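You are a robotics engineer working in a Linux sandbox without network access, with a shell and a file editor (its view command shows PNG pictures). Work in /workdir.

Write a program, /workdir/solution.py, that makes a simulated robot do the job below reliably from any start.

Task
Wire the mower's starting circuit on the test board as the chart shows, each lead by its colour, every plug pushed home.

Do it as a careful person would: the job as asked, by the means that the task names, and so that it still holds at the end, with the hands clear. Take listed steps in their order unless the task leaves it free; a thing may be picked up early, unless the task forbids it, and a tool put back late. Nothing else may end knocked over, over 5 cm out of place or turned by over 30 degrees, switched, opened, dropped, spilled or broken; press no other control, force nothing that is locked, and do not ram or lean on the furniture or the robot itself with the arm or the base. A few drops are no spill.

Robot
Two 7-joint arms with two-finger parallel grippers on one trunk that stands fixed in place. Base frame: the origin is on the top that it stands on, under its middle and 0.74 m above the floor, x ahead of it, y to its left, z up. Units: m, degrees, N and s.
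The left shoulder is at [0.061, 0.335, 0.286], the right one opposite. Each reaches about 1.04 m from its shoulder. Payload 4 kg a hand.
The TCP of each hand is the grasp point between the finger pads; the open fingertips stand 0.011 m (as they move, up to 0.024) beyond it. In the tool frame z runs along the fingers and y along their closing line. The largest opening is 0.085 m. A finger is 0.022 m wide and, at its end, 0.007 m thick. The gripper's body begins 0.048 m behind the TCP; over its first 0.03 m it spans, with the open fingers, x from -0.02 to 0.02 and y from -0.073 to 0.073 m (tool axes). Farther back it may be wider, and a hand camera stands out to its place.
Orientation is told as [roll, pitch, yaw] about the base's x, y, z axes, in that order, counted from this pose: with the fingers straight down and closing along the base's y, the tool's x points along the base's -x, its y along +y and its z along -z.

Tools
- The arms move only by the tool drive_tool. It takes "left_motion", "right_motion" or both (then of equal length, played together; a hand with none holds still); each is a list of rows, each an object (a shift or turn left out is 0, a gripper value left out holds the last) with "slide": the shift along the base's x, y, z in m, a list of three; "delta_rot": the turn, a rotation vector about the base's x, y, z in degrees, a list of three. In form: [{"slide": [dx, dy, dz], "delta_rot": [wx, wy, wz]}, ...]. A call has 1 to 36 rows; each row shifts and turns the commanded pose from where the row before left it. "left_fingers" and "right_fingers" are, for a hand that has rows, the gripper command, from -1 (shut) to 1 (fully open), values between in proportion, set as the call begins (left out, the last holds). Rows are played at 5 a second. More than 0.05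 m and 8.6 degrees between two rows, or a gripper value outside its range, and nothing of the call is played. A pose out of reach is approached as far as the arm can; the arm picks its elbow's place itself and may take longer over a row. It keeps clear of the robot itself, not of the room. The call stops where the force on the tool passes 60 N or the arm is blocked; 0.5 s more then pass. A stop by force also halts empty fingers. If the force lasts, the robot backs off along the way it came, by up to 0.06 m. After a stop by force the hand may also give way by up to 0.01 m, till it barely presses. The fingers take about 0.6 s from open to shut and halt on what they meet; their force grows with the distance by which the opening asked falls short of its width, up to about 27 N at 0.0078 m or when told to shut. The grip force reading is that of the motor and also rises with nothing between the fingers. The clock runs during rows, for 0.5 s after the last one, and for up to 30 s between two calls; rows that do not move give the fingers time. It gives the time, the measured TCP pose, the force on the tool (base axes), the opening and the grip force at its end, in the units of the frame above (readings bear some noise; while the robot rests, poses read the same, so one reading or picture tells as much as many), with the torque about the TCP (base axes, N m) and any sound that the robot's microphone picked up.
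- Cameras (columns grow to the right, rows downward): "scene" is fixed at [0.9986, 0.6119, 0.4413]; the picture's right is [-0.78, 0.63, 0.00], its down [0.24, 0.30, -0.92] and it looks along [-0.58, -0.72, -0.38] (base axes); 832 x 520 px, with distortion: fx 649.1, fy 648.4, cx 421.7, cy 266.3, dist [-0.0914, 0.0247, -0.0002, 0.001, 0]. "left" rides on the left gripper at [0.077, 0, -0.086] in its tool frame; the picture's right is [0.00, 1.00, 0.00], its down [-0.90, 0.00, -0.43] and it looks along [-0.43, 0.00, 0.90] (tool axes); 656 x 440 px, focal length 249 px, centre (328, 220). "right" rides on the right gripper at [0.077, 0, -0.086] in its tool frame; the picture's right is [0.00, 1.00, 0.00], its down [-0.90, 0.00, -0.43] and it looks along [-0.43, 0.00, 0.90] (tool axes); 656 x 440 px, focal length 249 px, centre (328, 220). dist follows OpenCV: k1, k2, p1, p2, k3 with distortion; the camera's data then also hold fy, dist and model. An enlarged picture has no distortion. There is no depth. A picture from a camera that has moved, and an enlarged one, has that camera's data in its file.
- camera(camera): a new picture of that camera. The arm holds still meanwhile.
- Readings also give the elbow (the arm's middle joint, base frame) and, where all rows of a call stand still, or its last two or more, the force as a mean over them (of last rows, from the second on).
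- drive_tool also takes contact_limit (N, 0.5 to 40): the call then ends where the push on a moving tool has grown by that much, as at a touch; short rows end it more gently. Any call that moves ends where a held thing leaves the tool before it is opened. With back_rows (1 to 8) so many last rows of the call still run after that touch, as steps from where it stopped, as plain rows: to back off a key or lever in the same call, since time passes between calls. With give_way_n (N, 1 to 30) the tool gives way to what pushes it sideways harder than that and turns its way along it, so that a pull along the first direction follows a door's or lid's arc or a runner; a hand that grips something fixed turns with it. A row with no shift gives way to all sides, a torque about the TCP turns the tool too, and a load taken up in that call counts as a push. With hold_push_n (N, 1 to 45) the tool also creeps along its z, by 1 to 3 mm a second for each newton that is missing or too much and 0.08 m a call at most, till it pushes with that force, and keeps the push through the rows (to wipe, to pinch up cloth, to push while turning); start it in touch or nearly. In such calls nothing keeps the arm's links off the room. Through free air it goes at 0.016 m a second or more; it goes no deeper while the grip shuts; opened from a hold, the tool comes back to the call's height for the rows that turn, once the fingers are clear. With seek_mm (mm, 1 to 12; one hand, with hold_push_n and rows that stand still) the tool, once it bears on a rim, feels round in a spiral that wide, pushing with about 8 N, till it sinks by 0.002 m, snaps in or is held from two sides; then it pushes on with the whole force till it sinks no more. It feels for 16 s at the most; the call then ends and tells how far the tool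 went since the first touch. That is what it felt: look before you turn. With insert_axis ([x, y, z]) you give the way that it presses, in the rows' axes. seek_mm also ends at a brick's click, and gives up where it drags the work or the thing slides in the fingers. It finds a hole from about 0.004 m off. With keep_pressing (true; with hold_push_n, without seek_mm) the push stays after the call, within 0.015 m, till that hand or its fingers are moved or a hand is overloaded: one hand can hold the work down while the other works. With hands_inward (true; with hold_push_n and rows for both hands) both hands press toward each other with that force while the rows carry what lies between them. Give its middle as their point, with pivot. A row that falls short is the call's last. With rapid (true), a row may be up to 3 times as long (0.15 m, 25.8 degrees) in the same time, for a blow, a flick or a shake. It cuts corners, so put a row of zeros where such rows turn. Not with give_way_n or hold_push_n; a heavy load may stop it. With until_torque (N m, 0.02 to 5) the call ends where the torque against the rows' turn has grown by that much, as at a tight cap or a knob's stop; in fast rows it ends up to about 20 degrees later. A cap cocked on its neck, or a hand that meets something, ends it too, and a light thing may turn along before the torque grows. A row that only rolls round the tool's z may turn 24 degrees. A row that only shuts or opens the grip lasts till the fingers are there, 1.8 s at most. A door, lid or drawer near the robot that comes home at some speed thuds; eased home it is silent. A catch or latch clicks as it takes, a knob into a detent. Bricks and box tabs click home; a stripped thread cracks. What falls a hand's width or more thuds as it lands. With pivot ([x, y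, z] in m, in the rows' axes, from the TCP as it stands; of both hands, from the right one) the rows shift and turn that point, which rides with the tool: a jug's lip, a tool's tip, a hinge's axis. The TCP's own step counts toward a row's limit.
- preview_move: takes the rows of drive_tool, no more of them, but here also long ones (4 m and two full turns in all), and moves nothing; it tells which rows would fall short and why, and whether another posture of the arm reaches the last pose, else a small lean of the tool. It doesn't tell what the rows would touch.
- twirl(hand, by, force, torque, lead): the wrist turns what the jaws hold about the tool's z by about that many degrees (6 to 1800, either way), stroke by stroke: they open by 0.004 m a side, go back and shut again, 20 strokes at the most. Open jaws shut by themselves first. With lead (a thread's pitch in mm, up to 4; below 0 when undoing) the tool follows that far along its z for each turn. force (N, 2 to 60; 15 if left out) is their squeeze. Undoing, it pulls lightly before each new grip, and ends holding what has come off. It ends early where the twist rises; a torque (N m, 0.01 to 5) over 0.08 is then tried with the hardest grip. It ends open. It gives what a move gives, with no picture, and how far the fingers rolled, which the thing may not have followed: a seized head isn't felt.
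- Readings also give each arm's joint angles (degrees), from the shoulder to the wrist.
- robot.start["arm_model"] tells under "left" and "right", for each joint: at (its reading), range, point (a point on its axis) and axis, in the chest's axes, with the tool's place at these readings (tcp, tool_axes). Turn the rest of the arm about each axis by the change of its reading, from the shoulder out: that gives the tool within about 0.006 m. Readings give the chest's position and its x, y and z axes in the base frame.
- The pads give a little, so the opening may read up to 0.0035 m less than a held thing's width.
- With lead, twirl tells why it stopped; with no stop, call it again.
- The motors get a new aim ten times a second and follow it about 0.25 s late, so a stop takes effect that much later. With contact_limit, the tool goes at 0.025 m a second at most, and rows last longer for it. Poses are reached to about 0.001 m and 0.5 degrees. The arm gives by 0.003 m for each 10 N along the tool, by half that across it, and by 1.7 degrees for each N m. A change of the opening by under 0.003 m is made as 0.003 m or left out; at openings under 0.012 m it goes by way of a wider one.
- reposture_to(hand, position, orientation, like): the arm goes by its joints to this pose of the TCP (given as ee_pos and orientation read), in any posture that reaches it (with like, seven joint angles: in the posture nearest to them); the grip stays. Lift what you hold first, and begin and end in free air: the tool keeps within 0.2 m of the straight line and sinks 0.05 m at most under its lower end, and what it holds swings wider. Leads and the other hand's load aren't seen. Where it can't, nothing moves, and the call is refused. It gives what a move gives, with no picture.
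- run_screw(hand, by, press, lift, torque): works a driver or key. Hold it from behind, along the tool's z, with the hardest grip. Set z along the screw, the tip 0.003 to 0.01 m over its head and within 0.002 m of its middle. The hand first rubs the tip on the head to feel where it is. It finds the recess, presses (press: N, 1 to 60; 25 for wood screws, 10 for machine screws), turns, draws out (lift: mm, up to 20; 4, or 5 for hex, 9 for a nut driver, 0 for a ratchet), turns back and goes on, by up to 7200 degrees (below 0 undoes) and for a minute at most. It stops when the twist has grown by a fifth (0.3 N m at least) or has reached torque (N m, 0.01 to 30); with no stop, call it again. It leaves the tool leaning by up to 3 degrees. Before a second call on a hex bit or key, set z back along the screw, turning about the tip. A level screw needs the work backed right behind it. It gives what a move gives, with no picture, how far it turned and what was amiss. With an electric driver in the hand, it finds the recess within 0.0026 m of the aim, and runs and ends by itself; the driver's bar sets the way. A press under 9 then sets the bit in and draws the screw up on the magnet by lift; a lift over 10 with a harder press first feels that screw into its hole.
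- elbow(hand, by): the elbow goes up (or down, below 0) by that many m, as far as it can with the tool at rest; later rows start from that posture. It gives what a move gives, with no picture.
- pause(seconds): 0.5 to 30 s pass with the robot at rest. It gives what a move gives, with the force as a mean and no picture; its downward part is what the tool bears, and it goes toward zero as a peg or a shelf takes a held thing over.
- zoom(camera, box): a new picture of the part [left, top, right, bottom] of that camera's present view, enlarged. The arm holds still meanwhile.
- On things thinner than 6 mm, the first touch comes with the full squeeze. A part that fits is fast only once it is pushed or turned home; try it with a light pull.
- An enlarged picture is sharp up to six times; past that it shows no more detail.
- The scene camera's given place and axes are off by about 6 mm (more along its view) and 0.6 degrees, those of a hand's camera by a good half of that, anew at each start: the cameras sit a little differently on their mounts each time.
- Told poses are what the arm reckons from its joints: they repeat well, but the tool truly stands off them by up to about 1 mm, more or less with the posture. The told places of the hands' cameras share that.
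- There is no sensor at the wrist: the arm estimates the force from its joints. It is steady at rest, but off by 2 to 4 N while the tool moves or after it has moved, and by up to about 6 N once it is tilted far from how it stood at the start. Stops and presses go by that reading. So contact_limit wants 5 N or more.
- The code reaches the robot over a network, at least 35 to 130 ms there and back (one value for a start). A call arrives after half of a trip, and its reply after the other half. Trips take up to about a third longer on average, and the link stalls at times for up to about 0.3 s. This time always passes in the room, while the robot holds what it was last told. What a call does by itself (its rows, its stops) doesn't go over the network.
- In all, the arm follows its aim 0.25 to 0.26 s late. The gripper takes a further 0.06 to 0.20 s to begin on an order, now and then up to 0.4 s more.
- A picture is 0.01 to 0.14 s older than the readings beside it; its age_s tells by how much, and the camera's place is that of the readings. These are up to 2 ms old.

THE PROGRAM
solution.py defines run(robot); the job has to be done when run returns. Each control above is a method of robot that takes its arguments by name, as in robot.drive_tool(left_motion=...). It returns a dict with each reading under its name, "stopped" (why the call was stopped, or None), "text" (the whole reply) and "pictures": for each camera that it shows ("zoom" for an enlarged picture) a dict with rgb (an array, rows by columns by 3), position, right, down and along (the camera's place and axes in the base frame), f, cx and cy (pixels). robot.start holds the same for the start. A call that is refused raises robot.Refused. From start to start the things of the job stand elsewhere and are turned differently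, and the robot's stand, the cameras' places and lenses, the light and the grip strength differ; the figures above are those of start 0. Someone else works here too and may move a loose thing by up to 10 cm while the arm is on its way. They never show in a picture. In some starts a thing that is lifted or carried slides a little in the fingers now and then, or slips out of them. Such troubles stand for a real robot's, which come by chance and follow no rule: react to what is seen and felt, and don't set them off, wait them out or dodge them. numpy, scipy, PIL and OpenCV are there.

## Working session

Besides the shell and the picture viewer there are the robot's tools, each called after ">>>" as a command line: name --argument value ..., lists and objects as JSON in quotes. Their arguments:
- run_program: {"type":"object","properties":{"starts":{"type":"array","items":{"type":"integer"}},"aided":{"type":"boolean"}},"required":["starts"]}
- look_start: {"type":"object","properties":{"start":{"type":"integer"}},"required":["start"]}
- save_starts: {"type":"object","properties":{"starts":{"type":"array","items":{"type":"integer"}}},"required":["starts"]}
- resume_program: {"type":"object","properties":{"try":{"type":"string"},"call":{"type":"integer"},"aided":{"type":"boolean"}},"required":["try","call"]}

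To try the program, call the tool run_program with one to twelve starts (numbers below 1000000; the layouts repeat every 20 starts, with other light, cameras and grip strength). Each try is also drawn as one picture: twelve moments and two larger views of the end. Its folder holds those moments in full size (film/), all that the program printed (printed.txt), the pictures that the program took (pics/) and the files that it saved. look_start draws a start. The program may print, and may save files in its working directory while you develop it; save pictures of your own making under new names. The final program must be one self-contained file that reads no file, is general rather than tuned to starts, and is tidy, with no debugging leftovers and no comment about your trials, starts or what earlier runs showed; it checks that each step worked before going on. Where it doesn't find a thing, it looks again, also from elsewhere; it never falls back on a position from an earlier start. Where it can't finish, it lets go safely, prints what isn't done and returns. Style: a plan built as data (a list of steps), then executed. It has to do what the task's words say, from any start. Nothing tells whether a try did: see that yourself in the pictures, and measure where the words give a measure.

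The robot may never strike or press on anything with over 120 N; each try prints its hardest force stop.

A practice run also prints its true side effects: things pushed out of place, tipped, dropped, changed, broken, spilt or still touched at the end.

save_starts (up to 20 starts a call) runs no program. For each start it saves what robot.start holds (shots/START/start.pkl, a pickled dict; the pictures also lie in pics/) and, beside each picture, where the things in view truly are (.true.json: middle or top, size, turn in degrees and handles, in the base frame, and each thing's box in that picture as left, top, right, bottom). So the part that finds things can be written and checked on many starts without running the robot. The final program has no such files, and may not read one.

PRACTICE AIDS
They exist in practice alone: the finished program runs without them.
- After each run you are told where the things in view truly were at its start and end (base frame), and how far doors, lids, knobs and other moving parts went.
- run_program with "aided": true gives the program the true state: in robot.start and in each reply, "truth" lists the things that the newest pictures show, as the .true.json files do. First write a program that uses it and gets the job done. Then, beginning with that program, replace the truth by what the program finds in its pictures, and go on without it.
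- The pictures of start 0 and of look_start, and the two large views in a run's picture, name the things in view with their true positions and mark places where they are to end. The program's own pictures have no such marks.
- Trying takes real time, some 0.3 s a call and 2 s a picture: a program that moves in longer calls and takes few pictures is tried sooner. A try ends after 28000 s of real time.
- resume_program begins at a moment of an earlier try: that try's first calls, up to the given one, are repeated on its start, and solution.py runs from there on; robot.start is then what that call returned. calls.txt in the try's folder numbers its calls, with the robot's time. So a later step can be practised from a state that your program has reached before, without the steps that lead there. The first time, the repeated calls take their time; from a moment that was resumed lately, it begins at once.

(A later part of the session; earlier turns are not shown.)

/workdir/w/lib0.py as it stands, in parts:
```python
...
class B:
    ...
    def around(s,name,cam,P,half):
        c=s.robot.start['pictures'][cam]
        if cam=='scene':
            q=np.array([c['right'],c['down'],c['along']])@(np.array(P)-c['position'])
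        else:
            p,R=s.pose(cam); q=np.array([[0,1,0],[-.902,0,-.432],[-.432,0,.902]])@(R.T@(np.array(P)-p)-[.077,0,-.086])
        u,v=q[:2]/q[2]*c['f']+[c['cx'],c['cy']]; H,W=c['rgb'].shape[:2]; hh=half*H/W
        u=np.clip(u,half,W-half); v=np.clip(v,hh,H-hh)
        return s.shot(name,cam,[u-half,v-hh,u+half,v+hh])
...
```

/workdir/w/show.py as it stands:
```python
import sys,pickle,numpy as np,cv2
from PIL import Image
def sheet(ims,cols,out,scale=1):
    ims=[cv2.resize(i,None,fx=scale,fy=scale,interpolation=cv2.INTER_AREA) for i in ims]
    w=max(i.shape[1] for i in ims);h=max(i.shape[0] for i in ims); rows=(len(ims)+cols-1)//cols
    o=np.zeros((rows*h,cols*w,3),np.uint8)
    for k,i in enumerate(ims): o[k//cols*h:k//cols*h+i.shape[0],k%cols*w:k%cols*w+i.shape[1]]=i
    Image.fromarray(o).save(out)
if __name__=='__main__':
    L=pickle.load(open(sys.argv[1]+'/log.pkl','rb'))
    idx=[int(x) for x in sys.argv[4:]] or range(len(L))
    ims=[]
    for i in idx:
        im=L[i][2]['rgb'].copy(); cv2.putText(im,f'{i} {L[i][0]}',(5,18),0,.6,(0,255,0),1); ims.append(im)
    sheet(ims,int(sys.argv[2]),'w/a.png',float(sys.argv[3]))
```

View /workdir/w/a.png

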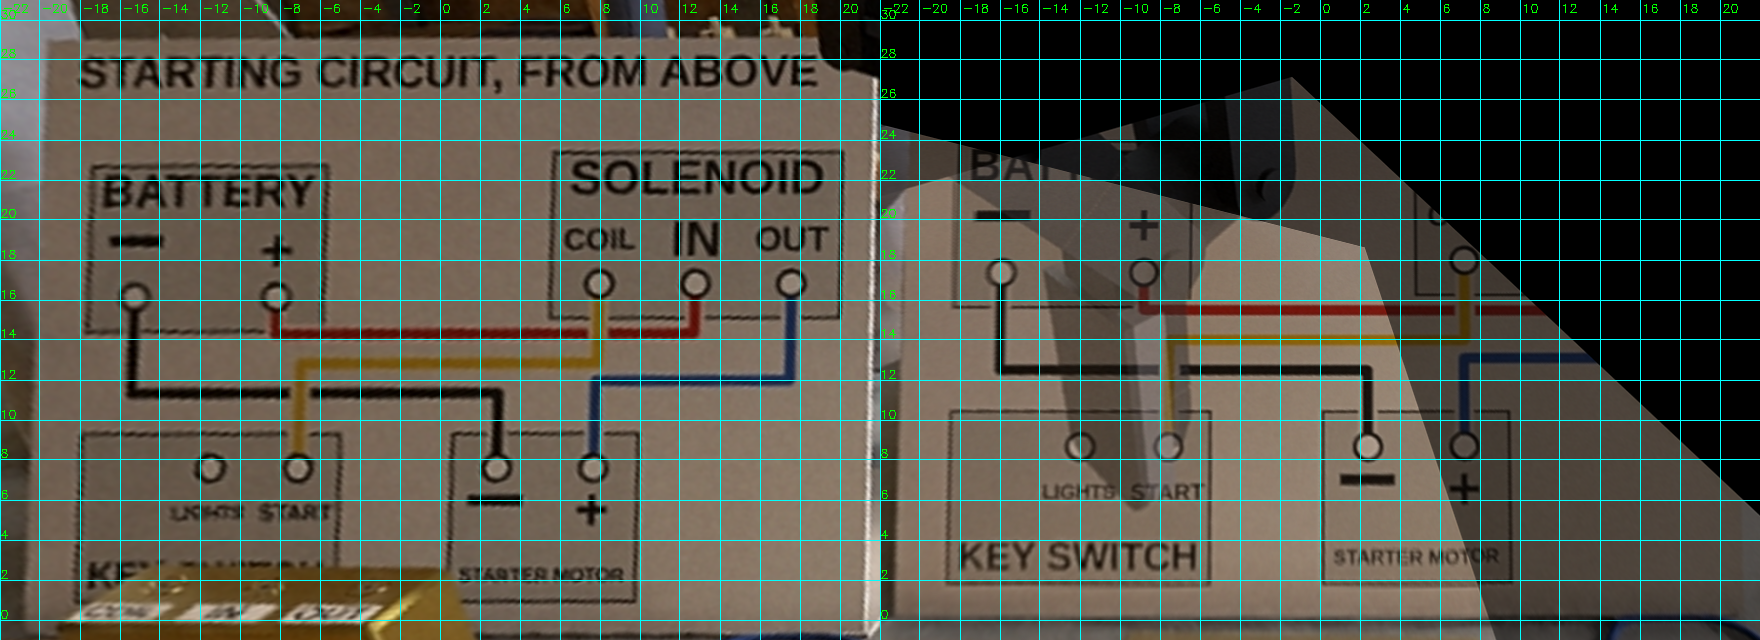

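```bash
cd /workdir; mkdir -p src; cat > src/a_model.py <<'EOF'
"""Wire the mower's starting circuit as its chart shows.

The leads lie flat and the sockets face up. A plug is therefore taken with the hand leaning over its
cord, stood upright by tipping the hand the other way, lined up by the hand's camera and pushed in
till it snaps. Where the arm can't lean like that, the plug is first laid down in a better place.
Lengths are in metres, angles in radians, unless a name says otherwise.
"""
import cv2
import numpy as np
from scipy.ndimage import distance_transform_edt, map_coordinates
from scipy.optimize import least_squares
from scipy.spatial.transform import Rotation

DEG = np.pi / 180
UP = np.array([0.0, 0.0, 1.0])
HANDS = ("left", "right")

# ---------------------------------------------------------------------------------------------
# The things. Board frame: origin under the plate's middle, x to its front, y toward the solenoid.
# ---------------------------------------------------------------------------------------------

BOARD_BOXES = [  # least corner, greatest corner, material
    ((-0.105, -0.210, 0.000), (0.105, 0.210, 0.012), "wood"),
    ((-0.080, -0.193, 0.012), (-0.009, -0.079, 0.098), "dark"),
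    ((-0.077, 0.030, 0.012), (-0.025, 0.168, 0.072), "brass"),
    ((0.031, -0.193, 0.012), (0.085, -0.067, 0.052), "grey"),
    ((0.031, -0.016, 0.012), (0.085, 0.072, 0.052), "dark"),
    ((0.028, 0.072, 0.012), (0.088, 0.174, 0.074), "dark"),
    ((0.040, 0.174, 0.024), (0.076, 0.196, 0.061), "dark"),
]
SOCKETS = {
    "battery -": (-0.052, -0.170, 0.098), "battery +": (-0.052, -0.102, 0.098),
    "solenoid COIL": (-0.057, 0.053, 0.072), "solenoid IN": (-0.057, 0.099, 0.072),
    "solenoid OUT": (-0.057, 0.145, 0.072),
    "switch LIGHTS": (0.053, -0.131, 0.052), "switch START": (0.053, -0.089, 0.052),
    "motor -": (0.053, 0.006, 0.052), "motor +": (0.053, 0.052, 0.052),
}
LABEL_OFFSET = (0.023, 0.0, 0.0008)  # from a socket to the middle of its white label
LABEL_HALF = (0.0072, 0.0181)

# The chart is a leaning panel; places on it are (across from its middle, up from its foot).
CHART_HALF_WIDTH, CHART_HEIGHT, CHART_DEPTH, CHART_SLOPE = 0.21, 0.30, 0.193, 62 * DEG
CHART_TERMINALS = {
    "battery -": (-0.1595, 0.174), "battery +": (-0.0885, 0.174),
    "solenoid COIL": (0.072, 0.180), "solenoid IN": (0.120, 0.180), "solenoid OUT": (0.168, 0.180),
    "switch LIGHTS": (-0.120, 0.087), "switch START": (-0.076, 0.087),
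    "motor -": (0.0235, 0.087), "motor +": (0.072, 0.087),
}
CHART_FRAMES = [(-0.184, 0.157, -0.0645, 0.240), (0.047, 0.163, 0.193, 0.246),
                (-0.186, 0.019, -0.055, 0.104), (0.001, 0.019, 0.095, 0.104)]
CHART_TEXTS = [(-0.185, 0.278, 0.185, 0.292), (-0.177, 0.219, -0.072, 0.234), (0.057, 0.224, 0.183, 0.241),
               (0.054, 0.196, 0.186, 0.208), (-0.180, 0.025, -0.062, 0.039), (0.006, 0.029, 0.088, 0.036),
               (-0.139, 0.060, -0.058, 0.068), (-0.172, 0.200, -0.146, 0.205), (0.011, 0.068, 0.037, 0.073)]

COLOURS = ("yellow", "red", "blue", "black")  # in this order the fewest leads get in the hand's way
PLUG_RADIUS, PLUG_HALF, PIN_LENGTH, PIN_RADIUS, NECK_LENGTH = 0.006, 0.015, 0.014, 0.0018, 0.006
PLUG_TIP = PLUG_HALF + PIN_LENGTH  # from the middle of the plug's body
LEAD_SPARE = 0.19  # a lead is this much longer than the way between its sockets


class Trouble(Exception):
    """A step didn't work out; the message says how."""


# ---------------------------------------------------------------------------------------------
# Geometry
# ---------------------------------------------------------------------------------------------

def unit(v):
    return v / (np.linalg.norm(v, axis=-1, keepdims=True) + 1e-12)


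def wrap(angle):
    return (angle + np.pi) % (2 * np.pi) - np.pi


def heading(angle):
    return np.stack([np.cos(angle), np.sin(angle), np.zeros_like(angle)], -1)


def bearing(v):
    return np.arctan2(v[..., 1], v[..., 0])


def spin(axis, angle):
    """Rotation matrices about the coordinate axis 0, 1 or 2."""
    angle = np.asarray(angle, float)
    i, j = (axis + 1) % 3, (axis + 2) % 3
    m = np.zeros(angle.shape + (3, 3))
    m[..., axis, axis] = 1
    m[..., i, i] = m[..., j, j] = np.cos(angle)
    m[..., j, i] = np.sin(angle)
    m[..., i, j] = -np.sin(angle)
    return m


def turned(rotation, v):
    return (rotation @ np.asarray(v, float)[..., None])[..., 0]


def transposed(rotation):
    return np.swapaxes(rotation, -1, -2)


def grid(*axes):
    """Every combination of the values, a row each."""
    return np.stack(np.meshgrid(*axes, indexing="ij"), -1).reshape(-1, len(axes))


def span(half, step):
    n = int(round(half / step))
    return np.arange(-n, n + 1) * step


def placed(pose, points):
    """Points of a thing that stands at pose (x, y, yaw), in the base frame; poses may be many."""
    pose = np.asarray(pose, float)
    shift = np.concatenate([pose[..., :2], np.zeros_like(pose[..., :1])], -1)
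    moved = np.asarray(points, float) @ transposed(spin(2, pose[..., 2]))
    return moved + (shift[..., None, :] if pose.ndim > 1 else shift)


def relative(pose, points):
    return (points - [pose[0], pose[1], 0]) @ spin(2, pose[2])


def box_distance(points, low, high):
    outside = np.maximum(np.subtract(low, points), np.subtract(points, high))
    return np.linalg.norm(np.maximum(outside, 0), axis=-1) + np.minimum(outside.max(-1), 0)


def segment_distance(points, a, b):
    t = np.clip((points - a) @ (b - a) / ((b - a) @ (b - a) + 1e-12), 0, 1)
    return np.linalg.norm(points - a - t[..., None] * (b - a), axis=-1)


def hidden_by_board(board, eye, points):
    """Which of the points the board's parts hide from the eye."""
    eye, points = relative(board, eye), relative(board, points)
    way = points - eye
    way = np.where(np.abs(way) < 1e-9, 1e-9, way)
    hidden = np.zeros(points.shape[:-1], bool)
    for low, high, _ in BOARD_BOXES:
        a, b = (low - eye) / way, (high - eye) / way
        enter, leave = np.minimum(a, b).max(-1), np.maximum(a, b).min(-1)
        hidden |= (enter < leave) & (enter < 0.995) & (leave > 0)
    return hidden


def on_chart(across, up):
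    """Places on the chart's panel in the chart's frame (origin at the middle of its foot, x to its front)."""
    across, up = np.broadcast_arrays(across, up)
    return np.stack([-up * np.cos(CHART_SLOPE), across, up * np.sin(CHART_SLOPE)], -1)


EOF
cat > src/b_vision.py <<'EOF'
# ---------------------------------------------------------------------------------------------
# Pictures
# ---------------------------------------------------------------------------------------------

class View:
    """A picture with its camera. mount is the camera's error: a shift and a turn in its own axes."""

    def __init__(self, picture, mount=np.zeros(6), cover=None):
        self.picture, self.cover = picture, cover
        self.rgb = np.asarray(picture["rgb"], np.float32)
        self.size = np.array(self.rgb.shape[1::-1])
        self.focal = np.array([picture["f"], picture.get("fy", picture["f"])])
        self.centre = np.array([picture["cx"], picture["cy"]])
        self.radial = picture["dist"][:2] if "dist" in picture else None
        self.remount(mount)

    def remount(self, mount):
        axes = np.array([self.picture[name] for name in ("right", "down", "along")], float)
        self.eye = self.picture["position"] + mount[:3] @ axes
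        self.axes = Rotation.from_rotvec(mount[3:]).as_matrix().T @ axes
        return self

    def project(self, points):
        local = (points - self.eye) @ self.axes.T
        flat = local[..., :2] / np.maximum(local[..., 2:], 1e-3)
        if self.radial is not None:
            r2 = np.minimum((flat ** 2).sum(-1, keepdims=True), 1.5)
            flat = flat * (1 + self.radial[0] * r2 + self.radial[1] * r2 ** 2)
        return flat * self.focal + self.centre

    def inside(self, pixels, border=2):
        return ((pixels > border) & (pixels < self.size - border)).all(-1)

    def sample(self, image, pixels):
        """The image's values at these pixels, interpolated."""
        flat = pixels.reshape(-1, 2).astype(np.float32) - 0.5
        count = len(flat)
        flat = np.resize(flat, (count // 4096 + 1, 4096, 2))
        values = cv2.remap(image, flat, None, cv2.INTER_LINEAR, borderMode=cv2.BORDER_REPLICATE)
        return values.reshape((-1,) + image.shape[2:])[:count].reshape(pixels.shape[:-1] + image.shape[2:])

    def shows(self, points):
        """Which points lie in the picture and not behind the hand's own fingers."""
        pixels = self.project(points)
        shown = self.inside(pixels)
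        return shown if self.cover is None else shown & (self.sample(self.cover, pixels) < 0.5)

    def cover_with(self, centres, radii):
        """Notes the part of the picture that these balls hide."""
        self.cover = np.zeros(self.rgb.shape[:2], np.float32)
        depths = (centres - self.eye) @ self.axes[2]
        for pixel, depth, radius in zip(self.project(centres), depths, radii):
            if depth > radius + 0.01:
                size = int(self.focal[0] * radius / depth * 1.15) + 2
                cv2.circle(self.cover, tuple(int(c) for c in pixel), size, 1.0, -1)


def blurred(image, sigma):
    return cv2.GaussianBlur(np.asarray(image, np.float32), (0, 0), sigma)


def correlation(samples, pattern):
    """Normalised correlation along the last axis."""
    return (unit(samples - samples.mean(-1, keepdims=True)) * unit(pattern - pattern.mean())).sum(-1)


def best_apart(poses, scores, count, apart=0.06):
    """The best few poses that lie apart from one another."""
    scores, best = scores.copy(), []
    while len(best) < count and scores.max() > -np.inf:
        best.append(poses[scores.argmax()])
        scores[np.linalg.norm(poses[:, :2] - best[-1][:2], axis=1) < apart] = -np.inf
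    return best


# ---- the board -------------------------------------------------------------------------------

LOOKS = {  # brightness, yellowness
    "table": (0.8, 0.0), "wood": (0.8, 0.55), "dark": (0.0, 0.0), "brass": (0.8, 1.0), "grey": (0.6, -0.1)}


def board_surface(step):
    """Points on the board's parts and on the table round it, with how they look."""
    points, looks = [], []
    for low, high, material in [((-0.135, -0.24, -0.001), (0.135, 0.24, 0.0), "table")] + BOARD_BOXES:
        ticks = [np.linspace(a, b, 2 * max(1, round((b - a) / step)) + 1)[1::2] for a, b in zip(low, high)]
        faces = [(2, high[2])]
        if high[2] > 0.02:
            faces += [(axis, side[axis]) for axis in (0, 1) for side in (low, high)]
        for axis, level in faces:
            face = grid(*[[level] if i == axis else ticks[i] for i in range(3)])
            points.append(face)
            looks += [LOOKS[material]] * len(face)
    return np.concatenate(points), np.array(looks)


def guess_board(view, count=4):
    """Likely poses of the board in a picture from afar, the best first, each with its score."""
    _, green, blue = np.moveaxis(view.rgb, -1, 0)
    maps = np.dstack([np.minimum(np.log(view.rgb.max(-1) + 15), np.log(np.median(view.rgb.max(-1)) + 15)),
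                      (green - blue) / (green + blue + 20)])

    def scores(poses, near, step, blur):
        points, looks = board_surface(step)
        seen = ~hidden_by_board(near, view.eye, placed(near, points))
        image, result = blurred(maps, blur), []
        for some in np.array_split(poses, len(poses) // 2000 + 1):
            values = view.sample(image, view.project(placed(some, points[seen])))
            result.append(sum(correlation(values[..., i], looks[seen, i]) for i in (0, 1)) / 2)
        return np.concatenate(result)

    middle = view.eye - view.axes[2] * view.eye[2] / view.axes[2, 2]
    poses = grid(np.arange(-0.1, 0.95, 0.02), span(1.1, 0.02), span(30 * DEG, 10 * DEG))
    poses = poses[view.inside(view.project(poses * [1, 1, 0]), 40)]
    guesses = []
    for pose in best_apart(poses, scores(poses, [middle[0], middle[1], 0], 0.028, 5), count):
        for shift, turn, blur in ((0.006, 2.5 * DEG, 2.5), (0.002, 0.8 * DEG, 1.5)):
            near = pose + grid(span(4 * shift, shift), span(4 * shift, shift), span(3 * turn, turn))
            score = scores(near, pose, 0.012, blur)
            pose = near[score.argmax()]
        guesses.append((score.max(), pose))
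    return sorted(guesses, key=lambda guess: -guess[0])


def label_edges(sockets=SOCKETS):
    """Points on the edges of the sockets' labels and their outward normals, in the board's frame."""
    outline = [(side, along, side, 0) for side in (-1, 1) for along in np.linspace(-0.85, 0.85, 8)]
    outline += [(along, side, 0, side) for side in (-1, 1) for along in np.linspace(-0.7, 0.7, 6)]
    outline = np.array(outline)
    flat = np.zeros((len(outline), 1))
    points = [np.add(SOCKETS[name], LABEL_OFFSET) + np.c_[outline[:, :2] * LABEL_HALF, flat] for name in sockets]
    return np.concatenate(points), np.tile(np.c_[outline[:, 2:], flat], (len(points), 1))


def match_labels(view, poses, reach, sockets=SOCKETS):
    """Of these board poses, the one whose labels lie best on white patches, and a score up to 1."""
    points, normals = label_edges(sockets)
    seen = view.shows(placed(poses.mean(0), points))
    if seen.sum() < 12:
        return poses.mean(0), 0.0
    points, normals = points[seen], normals[seen]
    scale = view.focal[0] / np.linalg.norm(placed(poses.mean(0), points.mean(0)) - view.eye)
    white = np.log(blurred(view.rgb[..., 2], max(0.6, 0.3 * reach * scale)) + 15)
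    scores = []
    for some in np.array_split(poses, len(poses) // 2000 + 1):
        inner, outer = (view.sample(white, view.project(placed(some, points + side * reach * normals)))
                        for side in (-1, 1))
        scores.append(np.clip((inner - outer) / 0.3, -1, 1).mean(-1))
    scores = np.concatenate(scores)
    return poses[scores.argmax()], scores.max()


def trace_edges(view, image, points, normals, reach, least):
    """Seeks, across each edge, where the image falls most steeply going outward.
    Gives which edges were found, their pixels and their normals in the picture."""
    pixels = view.project(points)
    along = unit(view.project(points + 1e-3 * np.cross(UP, normals)) - pixels)
    across = along[:, ::-1] * [1, -1]
    scale = ((view.project(points + 1e-3 * normals) - pixels) * across).sum(-1) / 1e-3
    across *= np.sign(scale)[:, None]
    offsets = np.maximum(np.abs(scale) * reach, 1.5)[:, None] * np.linspace(-1, 1, 61)
    line = pixels[:, None] + offsets[..., None] * across[:, None]
    fall = view.sample(image, line - 0.7 * across[:, None]) - view.sample(image, line + 0.7 * across[:, None])
    peak, rows = fall.argmax(1), np.arange(len(points))
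    weight = np.maximum(fall - 0.6 * fall[rows, peak][:, None], 0)
    weight *= np.abs(offsets - offsets[rows, peak][:, None]) < 2
    offset = (weight * offsets).sum(1) / (weight.sum(1) + 1e-9)
    found = (peak > 0) & (peak < 60) & (fall[rows, peak] > least) & view.shows(points)
    return found, pixels + offset[:, None] * across, across


def measure_labels(view, board, reach=0.0015, sockets=SOCKETS):
    """The label edges that the picture shows: their board points, pixels and normals."""
    points, normals = label_edges(sockets)
    world = placed(board, points)
    found, pixels, across = trace_edges(view, blurred(view.rgb[..., 2], 0.7), world,
                                        normals @ spin(2, board[2]).T, reach, 6)
    found &= ~hidden_by_board(board, view.eye, world)
    return points[found], pixels[found], across[found]


def calibrate(board, sightings):
    """The board's pose and both cameras' mounts that fit the (hand, view, label edges) sightings best."""
    def residuals(x):
        mounts = dict(zip(HANDS, x[3:].reshape(2, 6)))
        misses = [((view.remount(mounts[hand]).project(placed(x[:3], points)) - pixels) * across).sum(-1)
                  for hand, view, (points, pixels, across) in sightings]
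        return np.concatenate(misses + [x[3:] / np.tile([0.01] * 3 + [0.02] * 3, 2)])

    x = np.r_[board, np.zeros(12)]
    for loss, scale in (("soft_l1", 1.0), ("cauchy", 0.5)):
        fit = least_squares(residuals, x, loss=loss, f_scale=scale, x_scale=1e-3, max_nfev=60)
        x = fit.x
    residuals(x)
    return x[:3], dict(zip(HANDS, x[3:].reshape(2, 6))), np.median(np.abs(fit.fun))


# ---- the chart -------------------------------------------------------------------------------

def chart_pattern(step):
    """The chart's print without its wires, dark on light, as an image whose rows go up the panel."""
    fine = 0.001
    image = np.ones((round(CHART_HEIGHT / fine), round(2 * CHART_HALF_WIDTH / fine)), np.float32)

    def at(across, up):
        return round((across + CHART_HALF_WIDTH) / fine), round(up / fine)

    for frame in CHART_FRAMES:
        cv2.rectangle(image, at(*frame[:2]), at(*frame[2:]), 0.85, -1)
        cv2.rectangle(image, at(*frame[:2]), at(*frame[2:]), 0.2, 1)
    for text in CHART_TEXTS:
        cv2.rectangle(image, at(*text[:2]), at(*text[2:]), 0.5, -1)
    for terminal in CHART_TERMINALS.values():
        cv2.circle(image, at(*terminal), 7, 1.0, -1)
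        cv2.circle(image, at(*terminal), 7, 0.2, 2)
    return cv2.resize(image, None, fx=fine / step, fy=fine / step, interpolation=cv2.INTER_AREA)


def find_chart(view, near, reach, turn, step):
    """The chart's pose within reach (ahead, aside) and turn of the pose near, and a score up to 1."""
    def ink(image):
        image = np.log(image + 0.05)
        return np.clip(blurred(image, 0.7) - blurred(image, 0.016 / step), -0.25, 0.1)

    pattern = chart_pattern(step)
    rows, columns = pattern.shape
    pattern = ink(pattern)[2:-2, 2:-2]
    distance = np.linalg.norm(placed(near, on_chart(0.0, CHART_HEIGHT / 2)) - view.eye)
    grey = blurred(view.rgb.mean(-1) / 255, max(0.5, 0.3 * step * view.focal[0] / distance))
    aside, slack = round(reach[1] / step), 3
    across = (np.arange(2 - aside, columns + aside - 2) + 0.5) * step - CHART_HALF_WIDTH
    up = (np.arange(2 - slack, rows + slack - 2) + 0.5) * step
    panel = on_chart(across[None], up[:, None])
    best = (-1.0, near)
    for ahead, yaw in grid(span(reach[0], 3 * step), span(turn, 14 * step)):
        pose = np.r_[placed(near, [ahead, 0, 0])[:2], near[2] + yaw]
        points = placed(pose, panel)
        image = ink(view.sample(grey, view.project(points))) * view.shows(points)
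        image += 0.01 * np.sin(np.arange(image.size, dtype=np.float32) ** 2).reshape(image.shape)
        _, score, _, (column, _) = cv2.minMaxLoc(cv2.matchTemplate(image, pattern, cv2.TM_CCOEFF_NORMED))
        if score > best[0]:
            best = (score, np.r_[placed(pose, [0, (column - aside) * step, 0])[:2], pose[2]])
    return best[1], best[0]


def read_chart(view, chart):
    """The colour of the wire at each terminal that the picture shows clearly (None for no wire)."""
    step, half, slack = 0.001, 10, 12
    ticks = np.arange(-half, half + 1)
    ring = np.exp(-((np.hypot(ticks[None], ticks[:, None]) - 7) / 1.2) ** 2).astype(np.float32)
    ticks = np.arange(-half - slack, half + slack + 1) * step
    colours = {}
    for name, (across, up) in CHART_TERMINALS.items():
        def seen(right, above):
            return view.sample(view.rgb, view.project(placed(chart, on_chart(across + right, up + above))))

        darkness = -np.log(seen(ticks[None], ticks[:, None]).mean(-1) + 10)
        _, score, _, spot = cv2.minMaxLoc(cv2.matchTemplate(darkness, ring, cv2.TM_CCOEFF_NORMED))
        if score < 0.5:
            continue
        across, up = across + (spot[0] - slack) * step, up + (spot[1] - slack) * step
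        stub = np.linspace(0.0105, 0.0145, 5) * np.sign(0.135 - up)  # wires leave toward the chart's middle
        if not view.shows(placed(chart, on_chart(across + np.array([[-0.008], [0.008]]), up + stub))).all():
            continue
        paper = np.median(seen(np.array([[-0.008], [0.008]]), stub[None]).reshape(-1, 3), 0)
        red, green, blue = np.median(seen(0.0, stub), 0) / (paper + 1)
        if min(red, green, blue) > 0.8:
            colours[name] = None
        elif red > 1.6 * blue:
            colours[name] = "yellow" if green - blue > red - green else "red"
        else:
            colours[name] = "blue" if blue > 1.6 * red and blue > 0.45 else "black"
    return colours


EOF
cat > w/t1.py <<'EOF'
import sys,time,pickle,json; sys.path.insert(0,'w')
exec(open('src/a_model.py').read()+open('src/b_vision.py').read())
from show import sheet
np.set_printoptions(precision=3,suppress=True,linewidth=200)
ims=[]
for s in map(int,sys.argv[1:]):
    st=pickle.load(open(f'shots/{s}/start.pkl','rb')); v=View(st['pictures']['scene']); t=time.time()
    g=guess_board(v); b=g[0][1]; t1=time.time()-t
    c,sc=find_chart(v,np.r_[placed(b,[-.25,0,0])[:2],b[2]],(.18,.35),20*DEG,.005)
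    tr=[x for x in json.load(open(f'shots/{s}/pics/000_scene.true.json'))['things'] if 'chart' in x['name']]
    e=c-np.r_[placed([*tr[0]['centre'][:2],(tr[0]['yaw']-90)*DEG],[.0965,0,0])[:2],(tr[0]['yaw']-90)*DEG] if tr else None
    print(s,b,np.array([x[0] for x in g]),c,round(sc,2),e,round(t1,1),round(time.time()-t-t1,1))
EOF
python3 w/t1.py $(seq 0 39)
```

```text
0 [ 0.44  -0.074 -0.044] [0.686 0.614 0.526 0.43 ] [0.278 0.013 0.026] 0.63 [-0.007  0.     0.009] 0.8 0.8
1 [0.252 1.132 0.581] [0.598 0.555 0.53  0.462] [0.206 0.739 0.371] 0.41 [-0.08   0.763  0.371] 0.8 0.7
2 [0.114 0.58  0.553] [0.649 0.645 0.634 0.575] [-0.04   0.589  0.343] 0.36 None 0.8 0.7
3 [ 0.432 -0.102 -0.014] [0.729 0.601 0.541 0.487] [ 0.312  0.019 -0.084] 0.49 [ 0.037 -0.001 -0.014] 0.7 0.7
4 [ 0.426 -0.088  0.   ] [0.682 0.608 0.582 0.494] [ 0.257 -0.008 -0.07 ] 0.48 [-0.011 -0.005 -0.053] 0.7 0.7
5 [ 0.22  -0.514 -0.014] [0.629 0.562 0.391 0.374] [-0.029 -0.53   0.056] 0.64 None 0.9 0.7
6 [ 0.23  -0.514  0.   ] [0.643 0.552 0.46  0.41 ] [ 0.014 -0.602  0.21 ] 0.5 [-0.016  0.005  0.001] 0.7 0.7
7 [ 0.216 -0.526  0.044] [0.613 0.566 0.48  0.443] [-0.015 -0.61   0.254] 0.48 [-0.009 -0.003  0.044] 0.8 0.7
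8 [ 0.22  -0.53   0.014] [0.618 0.536 0.514 0.386] [ 0.026 -0.602  0.154] 0.41 None 0.8 0.7
9 [ 0.208 -0.51   0.   ] [0.707 0.648 0.583 0.403] [ 0.018 -0.615  0.   ] 0.5 [ 0.008 -0.001  0.017] 0.6 0.7
10 [ 0.232  0.556 -0.248] [0.632 0.629 0.626 0.518] [-0.009  0.331  0.102] 0.36 None 0.9 0.7
11 [ 0.422 -0.084 -0.044] [0.689 0.593 0.564 0.45 ] [ 0.272  0.012 -0.114] 0.47 [ 0.008  0.012 -0.061] 0.8 0.7
12 [0.426 0.008 0.   ] [0.724 0.664 0.411 0.408] [ 0.283 -0.022  0.07 ] 0.56 [ 0.012 -0.001 -0.017] 0.8 0.7
13 [ 0.422 -0.092  0.   ] [0.781 0.707 0.59  0.588] [ 0.309  0.032 -0.14 ] 0.63 [ 0.03   0.013 -0.035] 0.9 0.8
14 [ 0.248 -0.5   -0.014] [0.716 0.602 0.542 0.515] [ 0.084 -0.815 -0.154] 0.26 [ 0.085 -0.212 -0.119] 0.6 0.7
15 [ 0.246 -0.378 -0.03 ] [0.679 0.568 0.543 0.502] [ 0.151 -0.715 -0.03 ] 0.23 None 0.6 0.8
16 [ 0.21  -0.42  -0.014] [0.524 0.523 0.416 0.359] [-0.04  -0.447 -0.014] 0.62 None 0.8 0.7
17 [ 0.204 -0.454  0.03 ] [0.618 0.515 0.495 0.495] [-0.039 -0.555  0.38 ] 0.27 [-0.025 -0.014  0.31 ] 0.7 0.7
18 [ 0.2 -0.4  0. ] [0.73  0.634 0.615 0.477] [-0.051 -0.39   0.07 ] 0.36 None 0.9 0.7
19 [ 0.226 -0.464  0.014] [0.641 0.614 0.538 0.532] [-0.038 -0.548  0.014] 0.44 [-0.004  0.011 -0.003] 0.8 0.7
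20 [ 0.45  -0.048 -0.058] [0.657 0.627 0.534 0.487] [0.299 0.04  0.082] 0.49 [0.013 0.027 0.065] 0.7 0.7
21 [ 0.422 -0.104 -0.03 ] [0.798 0.774 0.64  0.615] [ 0.294 -0.035 -0.03 ] 0.64 [ 0.008 -0.011 -0.03 ] 0.8 0.7
22 [ 0.234 -0.524  0.014] [0.606 0.56  0.5   0.45 ] [ 0.04  -0.625 -0.196] 0.53 None 0.8 0.7
23 [ 0.428 -0.078 -0.028] [0.701 0.643 0.619 0.452] [ 0.262  0.016 -0.098] 0.61 [-0.013 -0.004 -0.028] 0.7 0.7
24 [ 0.422 -0.08  -0.03 ] [0.718 0.624 0.62  0.373] [ 0.27   0.004 -0.1  ] 0.55 [ 0.003  0.008 -0.082] 0.8 0.7
25 [ 0.23  -0.504  0.014] [0.675 0.621 0.6   0.586] [-0.05  -0.513  0.014] 0.3 None 0.7 0.7
26 [ 0.22  -0.534  0.044] [0.618 0.541 0.527 0.506] [ 0.032 -0.631  0.184] 0.47 [ 0.002 -0.024 -0.026] 0.7 0.7
27 [ 0.222 -0.522  0.014] [0.663 0.605 0.487 0.484] [-0.025 -0.604  0.224] 0.42 [-0.02   0.003  0.015] 0.8 0.7
28 [ 0.212 -0.508  0.014] [0.62  0.576 0.56  0.546] [ 0.035 -0.595  0.154] 0.58 None 0.8 0.7
29 [ 0.214 -0.552  0.058] [0.471 0.437 0.433 0.426] [-0.214 -0.346  0.058] 0.44 [-0.224  0.267  0.075] 0.8 0.7
30 [ 0.216 -0.504  0.   ] [0.729 0.667 0.546 0.465] [ 0.034 -0.612  0.21 ] 0.56 [0.009 0.    0.001] 0.8 0.7
31 [ 0.432 -0.084 -0.028] [0.708 0.574 0.569 0.558] [ 0.259  0.006 -0.028] 0.51 [-0.005  0.006  0.024] 0.7 0.7
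32 [ 0.436  0.014 -0.014] [0.732 0.665 0.583 0.559] [ 0.278 -0.024  0.056] 0.58 [ 0.007 -0.003 -0.031] 0.8 0.7
33 [ 0.404 -0.108  0.   ] [0.696 0.554 0.518 0.458] [ 0.289 -0.004 -0.14 ] 0.46 [ 0.01  -0.023 -0.035] 1.0 0.7
34 [ 0.23  -0.512  0.044] [0.66  0.546 0.442 0.43 ] [-0.007 -0.597 -0.026] 0.48 [-0.005  0.005  0.009] 0.7 0.7
35 [ 0.23  -0.376 -0.044] [0.68  0.6   0.531 0.488] [-0.019 -0.36  -0.114] 0.37 None 0.7 0.7
36 [ 0.212 -0.41   0.044] [0.622 0.575 0.506 0.496] [-0.053 -0.437 -0.026] 0.28 None 0.8 0.7
37 [ 0.222 -0.456  0.014] [0.627 0.598 0.488 0.376] [-0.023 -0.519  0.084] 0.62 [-0.009  0.022  0.014] 0.8 0.7
38 [ 0.204 -0.414 -0.028] [0.788 0.746 0.649 0.644] [-0.032 -0.392  0.042] 0.45 None 0.5 0.7
39 [ 0.218 -0.458  0.014] [0.685 0.606 0.461 0.429] [-0.046 -0.557  0.014] 0.56 [-0.012  0.002 -0.003] 0.7 0.7
```

```bash
cd /workdir; ls; ls src w runs; cat src/a_model.py
```

```text
pics
runs
shots
solution.py
src
start0
w
runs:
002_start0
003_start0
004_start0
005_start0
006_start0
007_start0
008_start0

src:
a_model.py
b_vision.py

w:
a.png
b.png
ba.pkl
ba.py
c.pkl
iktest.py
lib0.py
mont.py
r.png
sc0.png
sc1.png
sc2.png
sc3.png
sc4.png
show.py
t1.py
util.py
wire.py
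"""Wire the mower's starting circuit as its chart shows.

The leads lie flat and the sockets face up. A plug is therefore taken with the hand leaning over its
cord, stood upright by tipping the hand the other way, lined up by the hand's camera and pushed in
till it snaps. Where the arm can't lean like that, the plug is first laid down in a better place.
Lengths are in metres, angles in radians, unless a name says otherwise.
"""
import cv2
import numpy as np
from scipy.ndimage import distance_transform_edt, map_coordinates
from scipy.optimize import least_squares
from scipy.spatial.transform import Rotation

DEG = np.pi / 180
UP = np.array([0.0, 0.0, 1.0])
HANDS = ("left", "right")

# ---------------------------------------------------------------------------------------------
# The things. Board frame: origin under the plate's middle, x to its front, y toward the solenoid.
# ---------------------------------------------------------------------------------------------

BOARD_BOXES = [  # least corner, greatest corner, material
    ((-0.105, -0.210, 0.000), (0.105, 0.210, 0.012), "wood"),
    ((-0.080, -0.193, 0.012), (-0.009, -0.079, 0.098), "dark"),
    ((-0.077, 0.030, 0.012), (-0.025, 0.168, 0.072), "brass"),
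    ((0.031, -0.193, 0.012), (0.085, -0.067, 0.052), "grey"),
    ((0.031, -0.016, 0.012), (0.085, 0.072, 0.052), "dark"),
    ((0.028, 0.072, 0.012), (0.088, 0.174, 0.074), "dark"),
    ((0.040, 0.174, 0.024), (0.076, 0.196, 0.061), "dark"),
]
SOCKETS = {
    "battery -": (-0.052, -0.170, 0.098), "battery +": (-0.052, -0.102, 0.098),
    "solenoid COIL": (-0.057, 0.053, 0.072), "solenoid IN": (-0.057, 0.099, 0.072),
    "solenoid OUT": (-0.057, 0.145, 0.072),
    "switch LIGHTS": (0.053, -0.131, 0.052), "switch START": (0.053, -0.089, 0.052),
    "motor -": (0.053, 0.006, 0.052), "motor +": (0.053, 0.052, 0.052),
}
LABEL_OFFSET = (0.023, 0.0, 0.0008)  # from a socket to the middle of its white label
LABEL_HALF = (0.0072, 0.0181)

# The chart is a leaning panel; places on it are (across from its middle, up from its foot).
CHART_HALF_WIDTH, CHART_HEIGHT, CHART_DEPTH, CHART_SLOPE = 0.21, 0.30, 0.193, 62 * DEG
CHART_TERMINALS = {
    "battery -": (-0.1595, 0.174), "battery +": (-0.0885, 0.174),
    "solenoid COIL": (0.072, 0.180), "solenoid IN": (0.120, 0.180), "solenoid OUT": (0.168, 0.180),
    "switch LIGHTS": (-0.120, 0.087), "switch START": (-0.076, 0.087),
    "motor -": (0.0235, 0.087), "motor +": (0.072, 0.087),
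}
CHART_FRAMES = [(-0.184, 0.157, -0.0645, 0.240), (0.047, 0.163, 0.193, 0.246),
                (-0.186, 0.019, -0.055, 0.104), (0.001, 0.019, 0.095, 0.104)]
CHART_TEXTS = [(-0.185, 0.278, 0.185, 0.292), (-0.177, 0.219, -0.072, 0.234), (0.057, 0.224, 0.183, 0.241),
               (0.054, 0.196, 0.186, 0.208), (-0.180, 0.025, -0.062, 0.039), (0.006, 0.029, 0.088, 0.036),
               (-0.139, 0.060, -0.058, 0.068), (-0.172, 0.200, -0.146, 0.205), (0.011, 0.068, 0.037, 0.073)]

COLOURS = ("yellow", "red", "blue", "black")  # in this order the fewest leads get in the hand's way
PLUG_RADIUS, PLUG_HALF, PIN_LENGTH, PIN_RADIUS, NECK_LENGTH = 0.006, 0.015, 0.014, 0.0018, 0.006
PLUG_TIP = PLUG_HALF + PIN_LENGTH  # from the middle of the plug's body
LEAD_SPARE = 0.19  # a lead is this much longer than the way between its sockets


class Trouble(Exception):
    """A step didn't work out; the message says how."""


# ---------------------------------------------------------------------------------------------
# Geometry
# ---------------------------------------------------------------------------------------------

def unit(v):
    return v / (np.linalg.norm(v, axis=-1, keepdims=True) + 1e-12)


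def wrap(angle):
    return (angle + np.pi) % (2 * np.pi) - np.pi


def heading(angle):
    return np.stack([np.cos(angle), np.sin(angle), np.zeros_like(angle)], -1)


def bearing(v):
    return np.arctan2(v[..., 1], v[..., 0])


def spin(axis, angle):
    """Rotation matrices about the coordinate axis 0, 1 or 2."""
    angle = np.asarray(angle, float)
    i, j = (axis + 1) % 3, (axis + 2) % 3
    m = np.zeros(angle.shape + (3, 3))
    m[..., axis, axis] = 1
    m[..., i, i] = m[..., j, j] = np.cos(angle)
    m[..., j, i] = np.sin(angle)
    m[..., i, j] = -np.sin(angle)
    return m


def turned(rotation, v):
    return (rotation @ np.asarray(v, float)[..., None])[..., 0]


def transposed(rotation):
    return np.swapaxes(rotation, -1, -2)


def grid(*axes):
    """Every combination of the values, a row each."""
    return np.stack(np.meshgrid(*axes, indexing="ij"), -1).reshape(-1, len(axes))


def span(half, step):
    n = int(round(half / step))
    return np.arange(-n, n + 1) * step


def placed(pose, points):
    """Points of a thing that stands at pose (x, y, yaw), in the base frame; poses may be many."""
    pose = np.asarray(pose, float)
    shift = np.concatenate([pose[..., :2], np.zeros_like(pose[..., :1])], -1)
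    moved = np.asarray(points, float) @ transposed(spin(2, pose[..., 2]))
    return moved + (shift[..., None, :] if pose.ndim > 1 else shift)


def relative(pose, points):
    return (points - [pose[0], pose[1], 0]) @ spin(2, pose[2])


def box_distance(points, low, high):
    outside = np.maximum(np.subtract(low, points), np.subtract(points, high))
    return np.linalg.norm(np.maximum(outside, 0), axis=-1) + np.minimum(outside.max(-1), 0)


def segment_distance(points, a, b):
    t = np.clip((points - a) @ (b - a) / ((b - a) @ (b - a) + 1e-12), 0, 1)
    return np.linalg.norm(points - a - t[..., None] * (b - a), axis=-1)


def hidden_by_board(board, eye, points):
    """Which of the points the board's parts hide from the eye."""
    eye, points = relative(board, eye), relative(board, points)
    way = points - eye
    way = np.where(np.abs(way) < 1e-9, 1e-9, way)
    hidden = np.zeros(points.shape[:-1], bool)
    for low, high, _ in BOARD_BOXES:
        a, b = (low - eye) / way, (high - eye) / way
        enter, leave = np.minimum(a, b).max(-1), np.maximum(a, b).min(-1)
        hidden |= (enter < leave) & (enter < 0.995) & (leave > 0)
    return hidden


def on_chart(across, up):
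    """Places on the chart's panel in the chart's frame (origin at the middle of its foot, x to its front)."""
    across, up = np.broadcast_arrays(across, up)
    return np.stack([-up * np.cos(CHART_SLOPE), across, up * np.sin(CHART_SLOPE)], -1)
```

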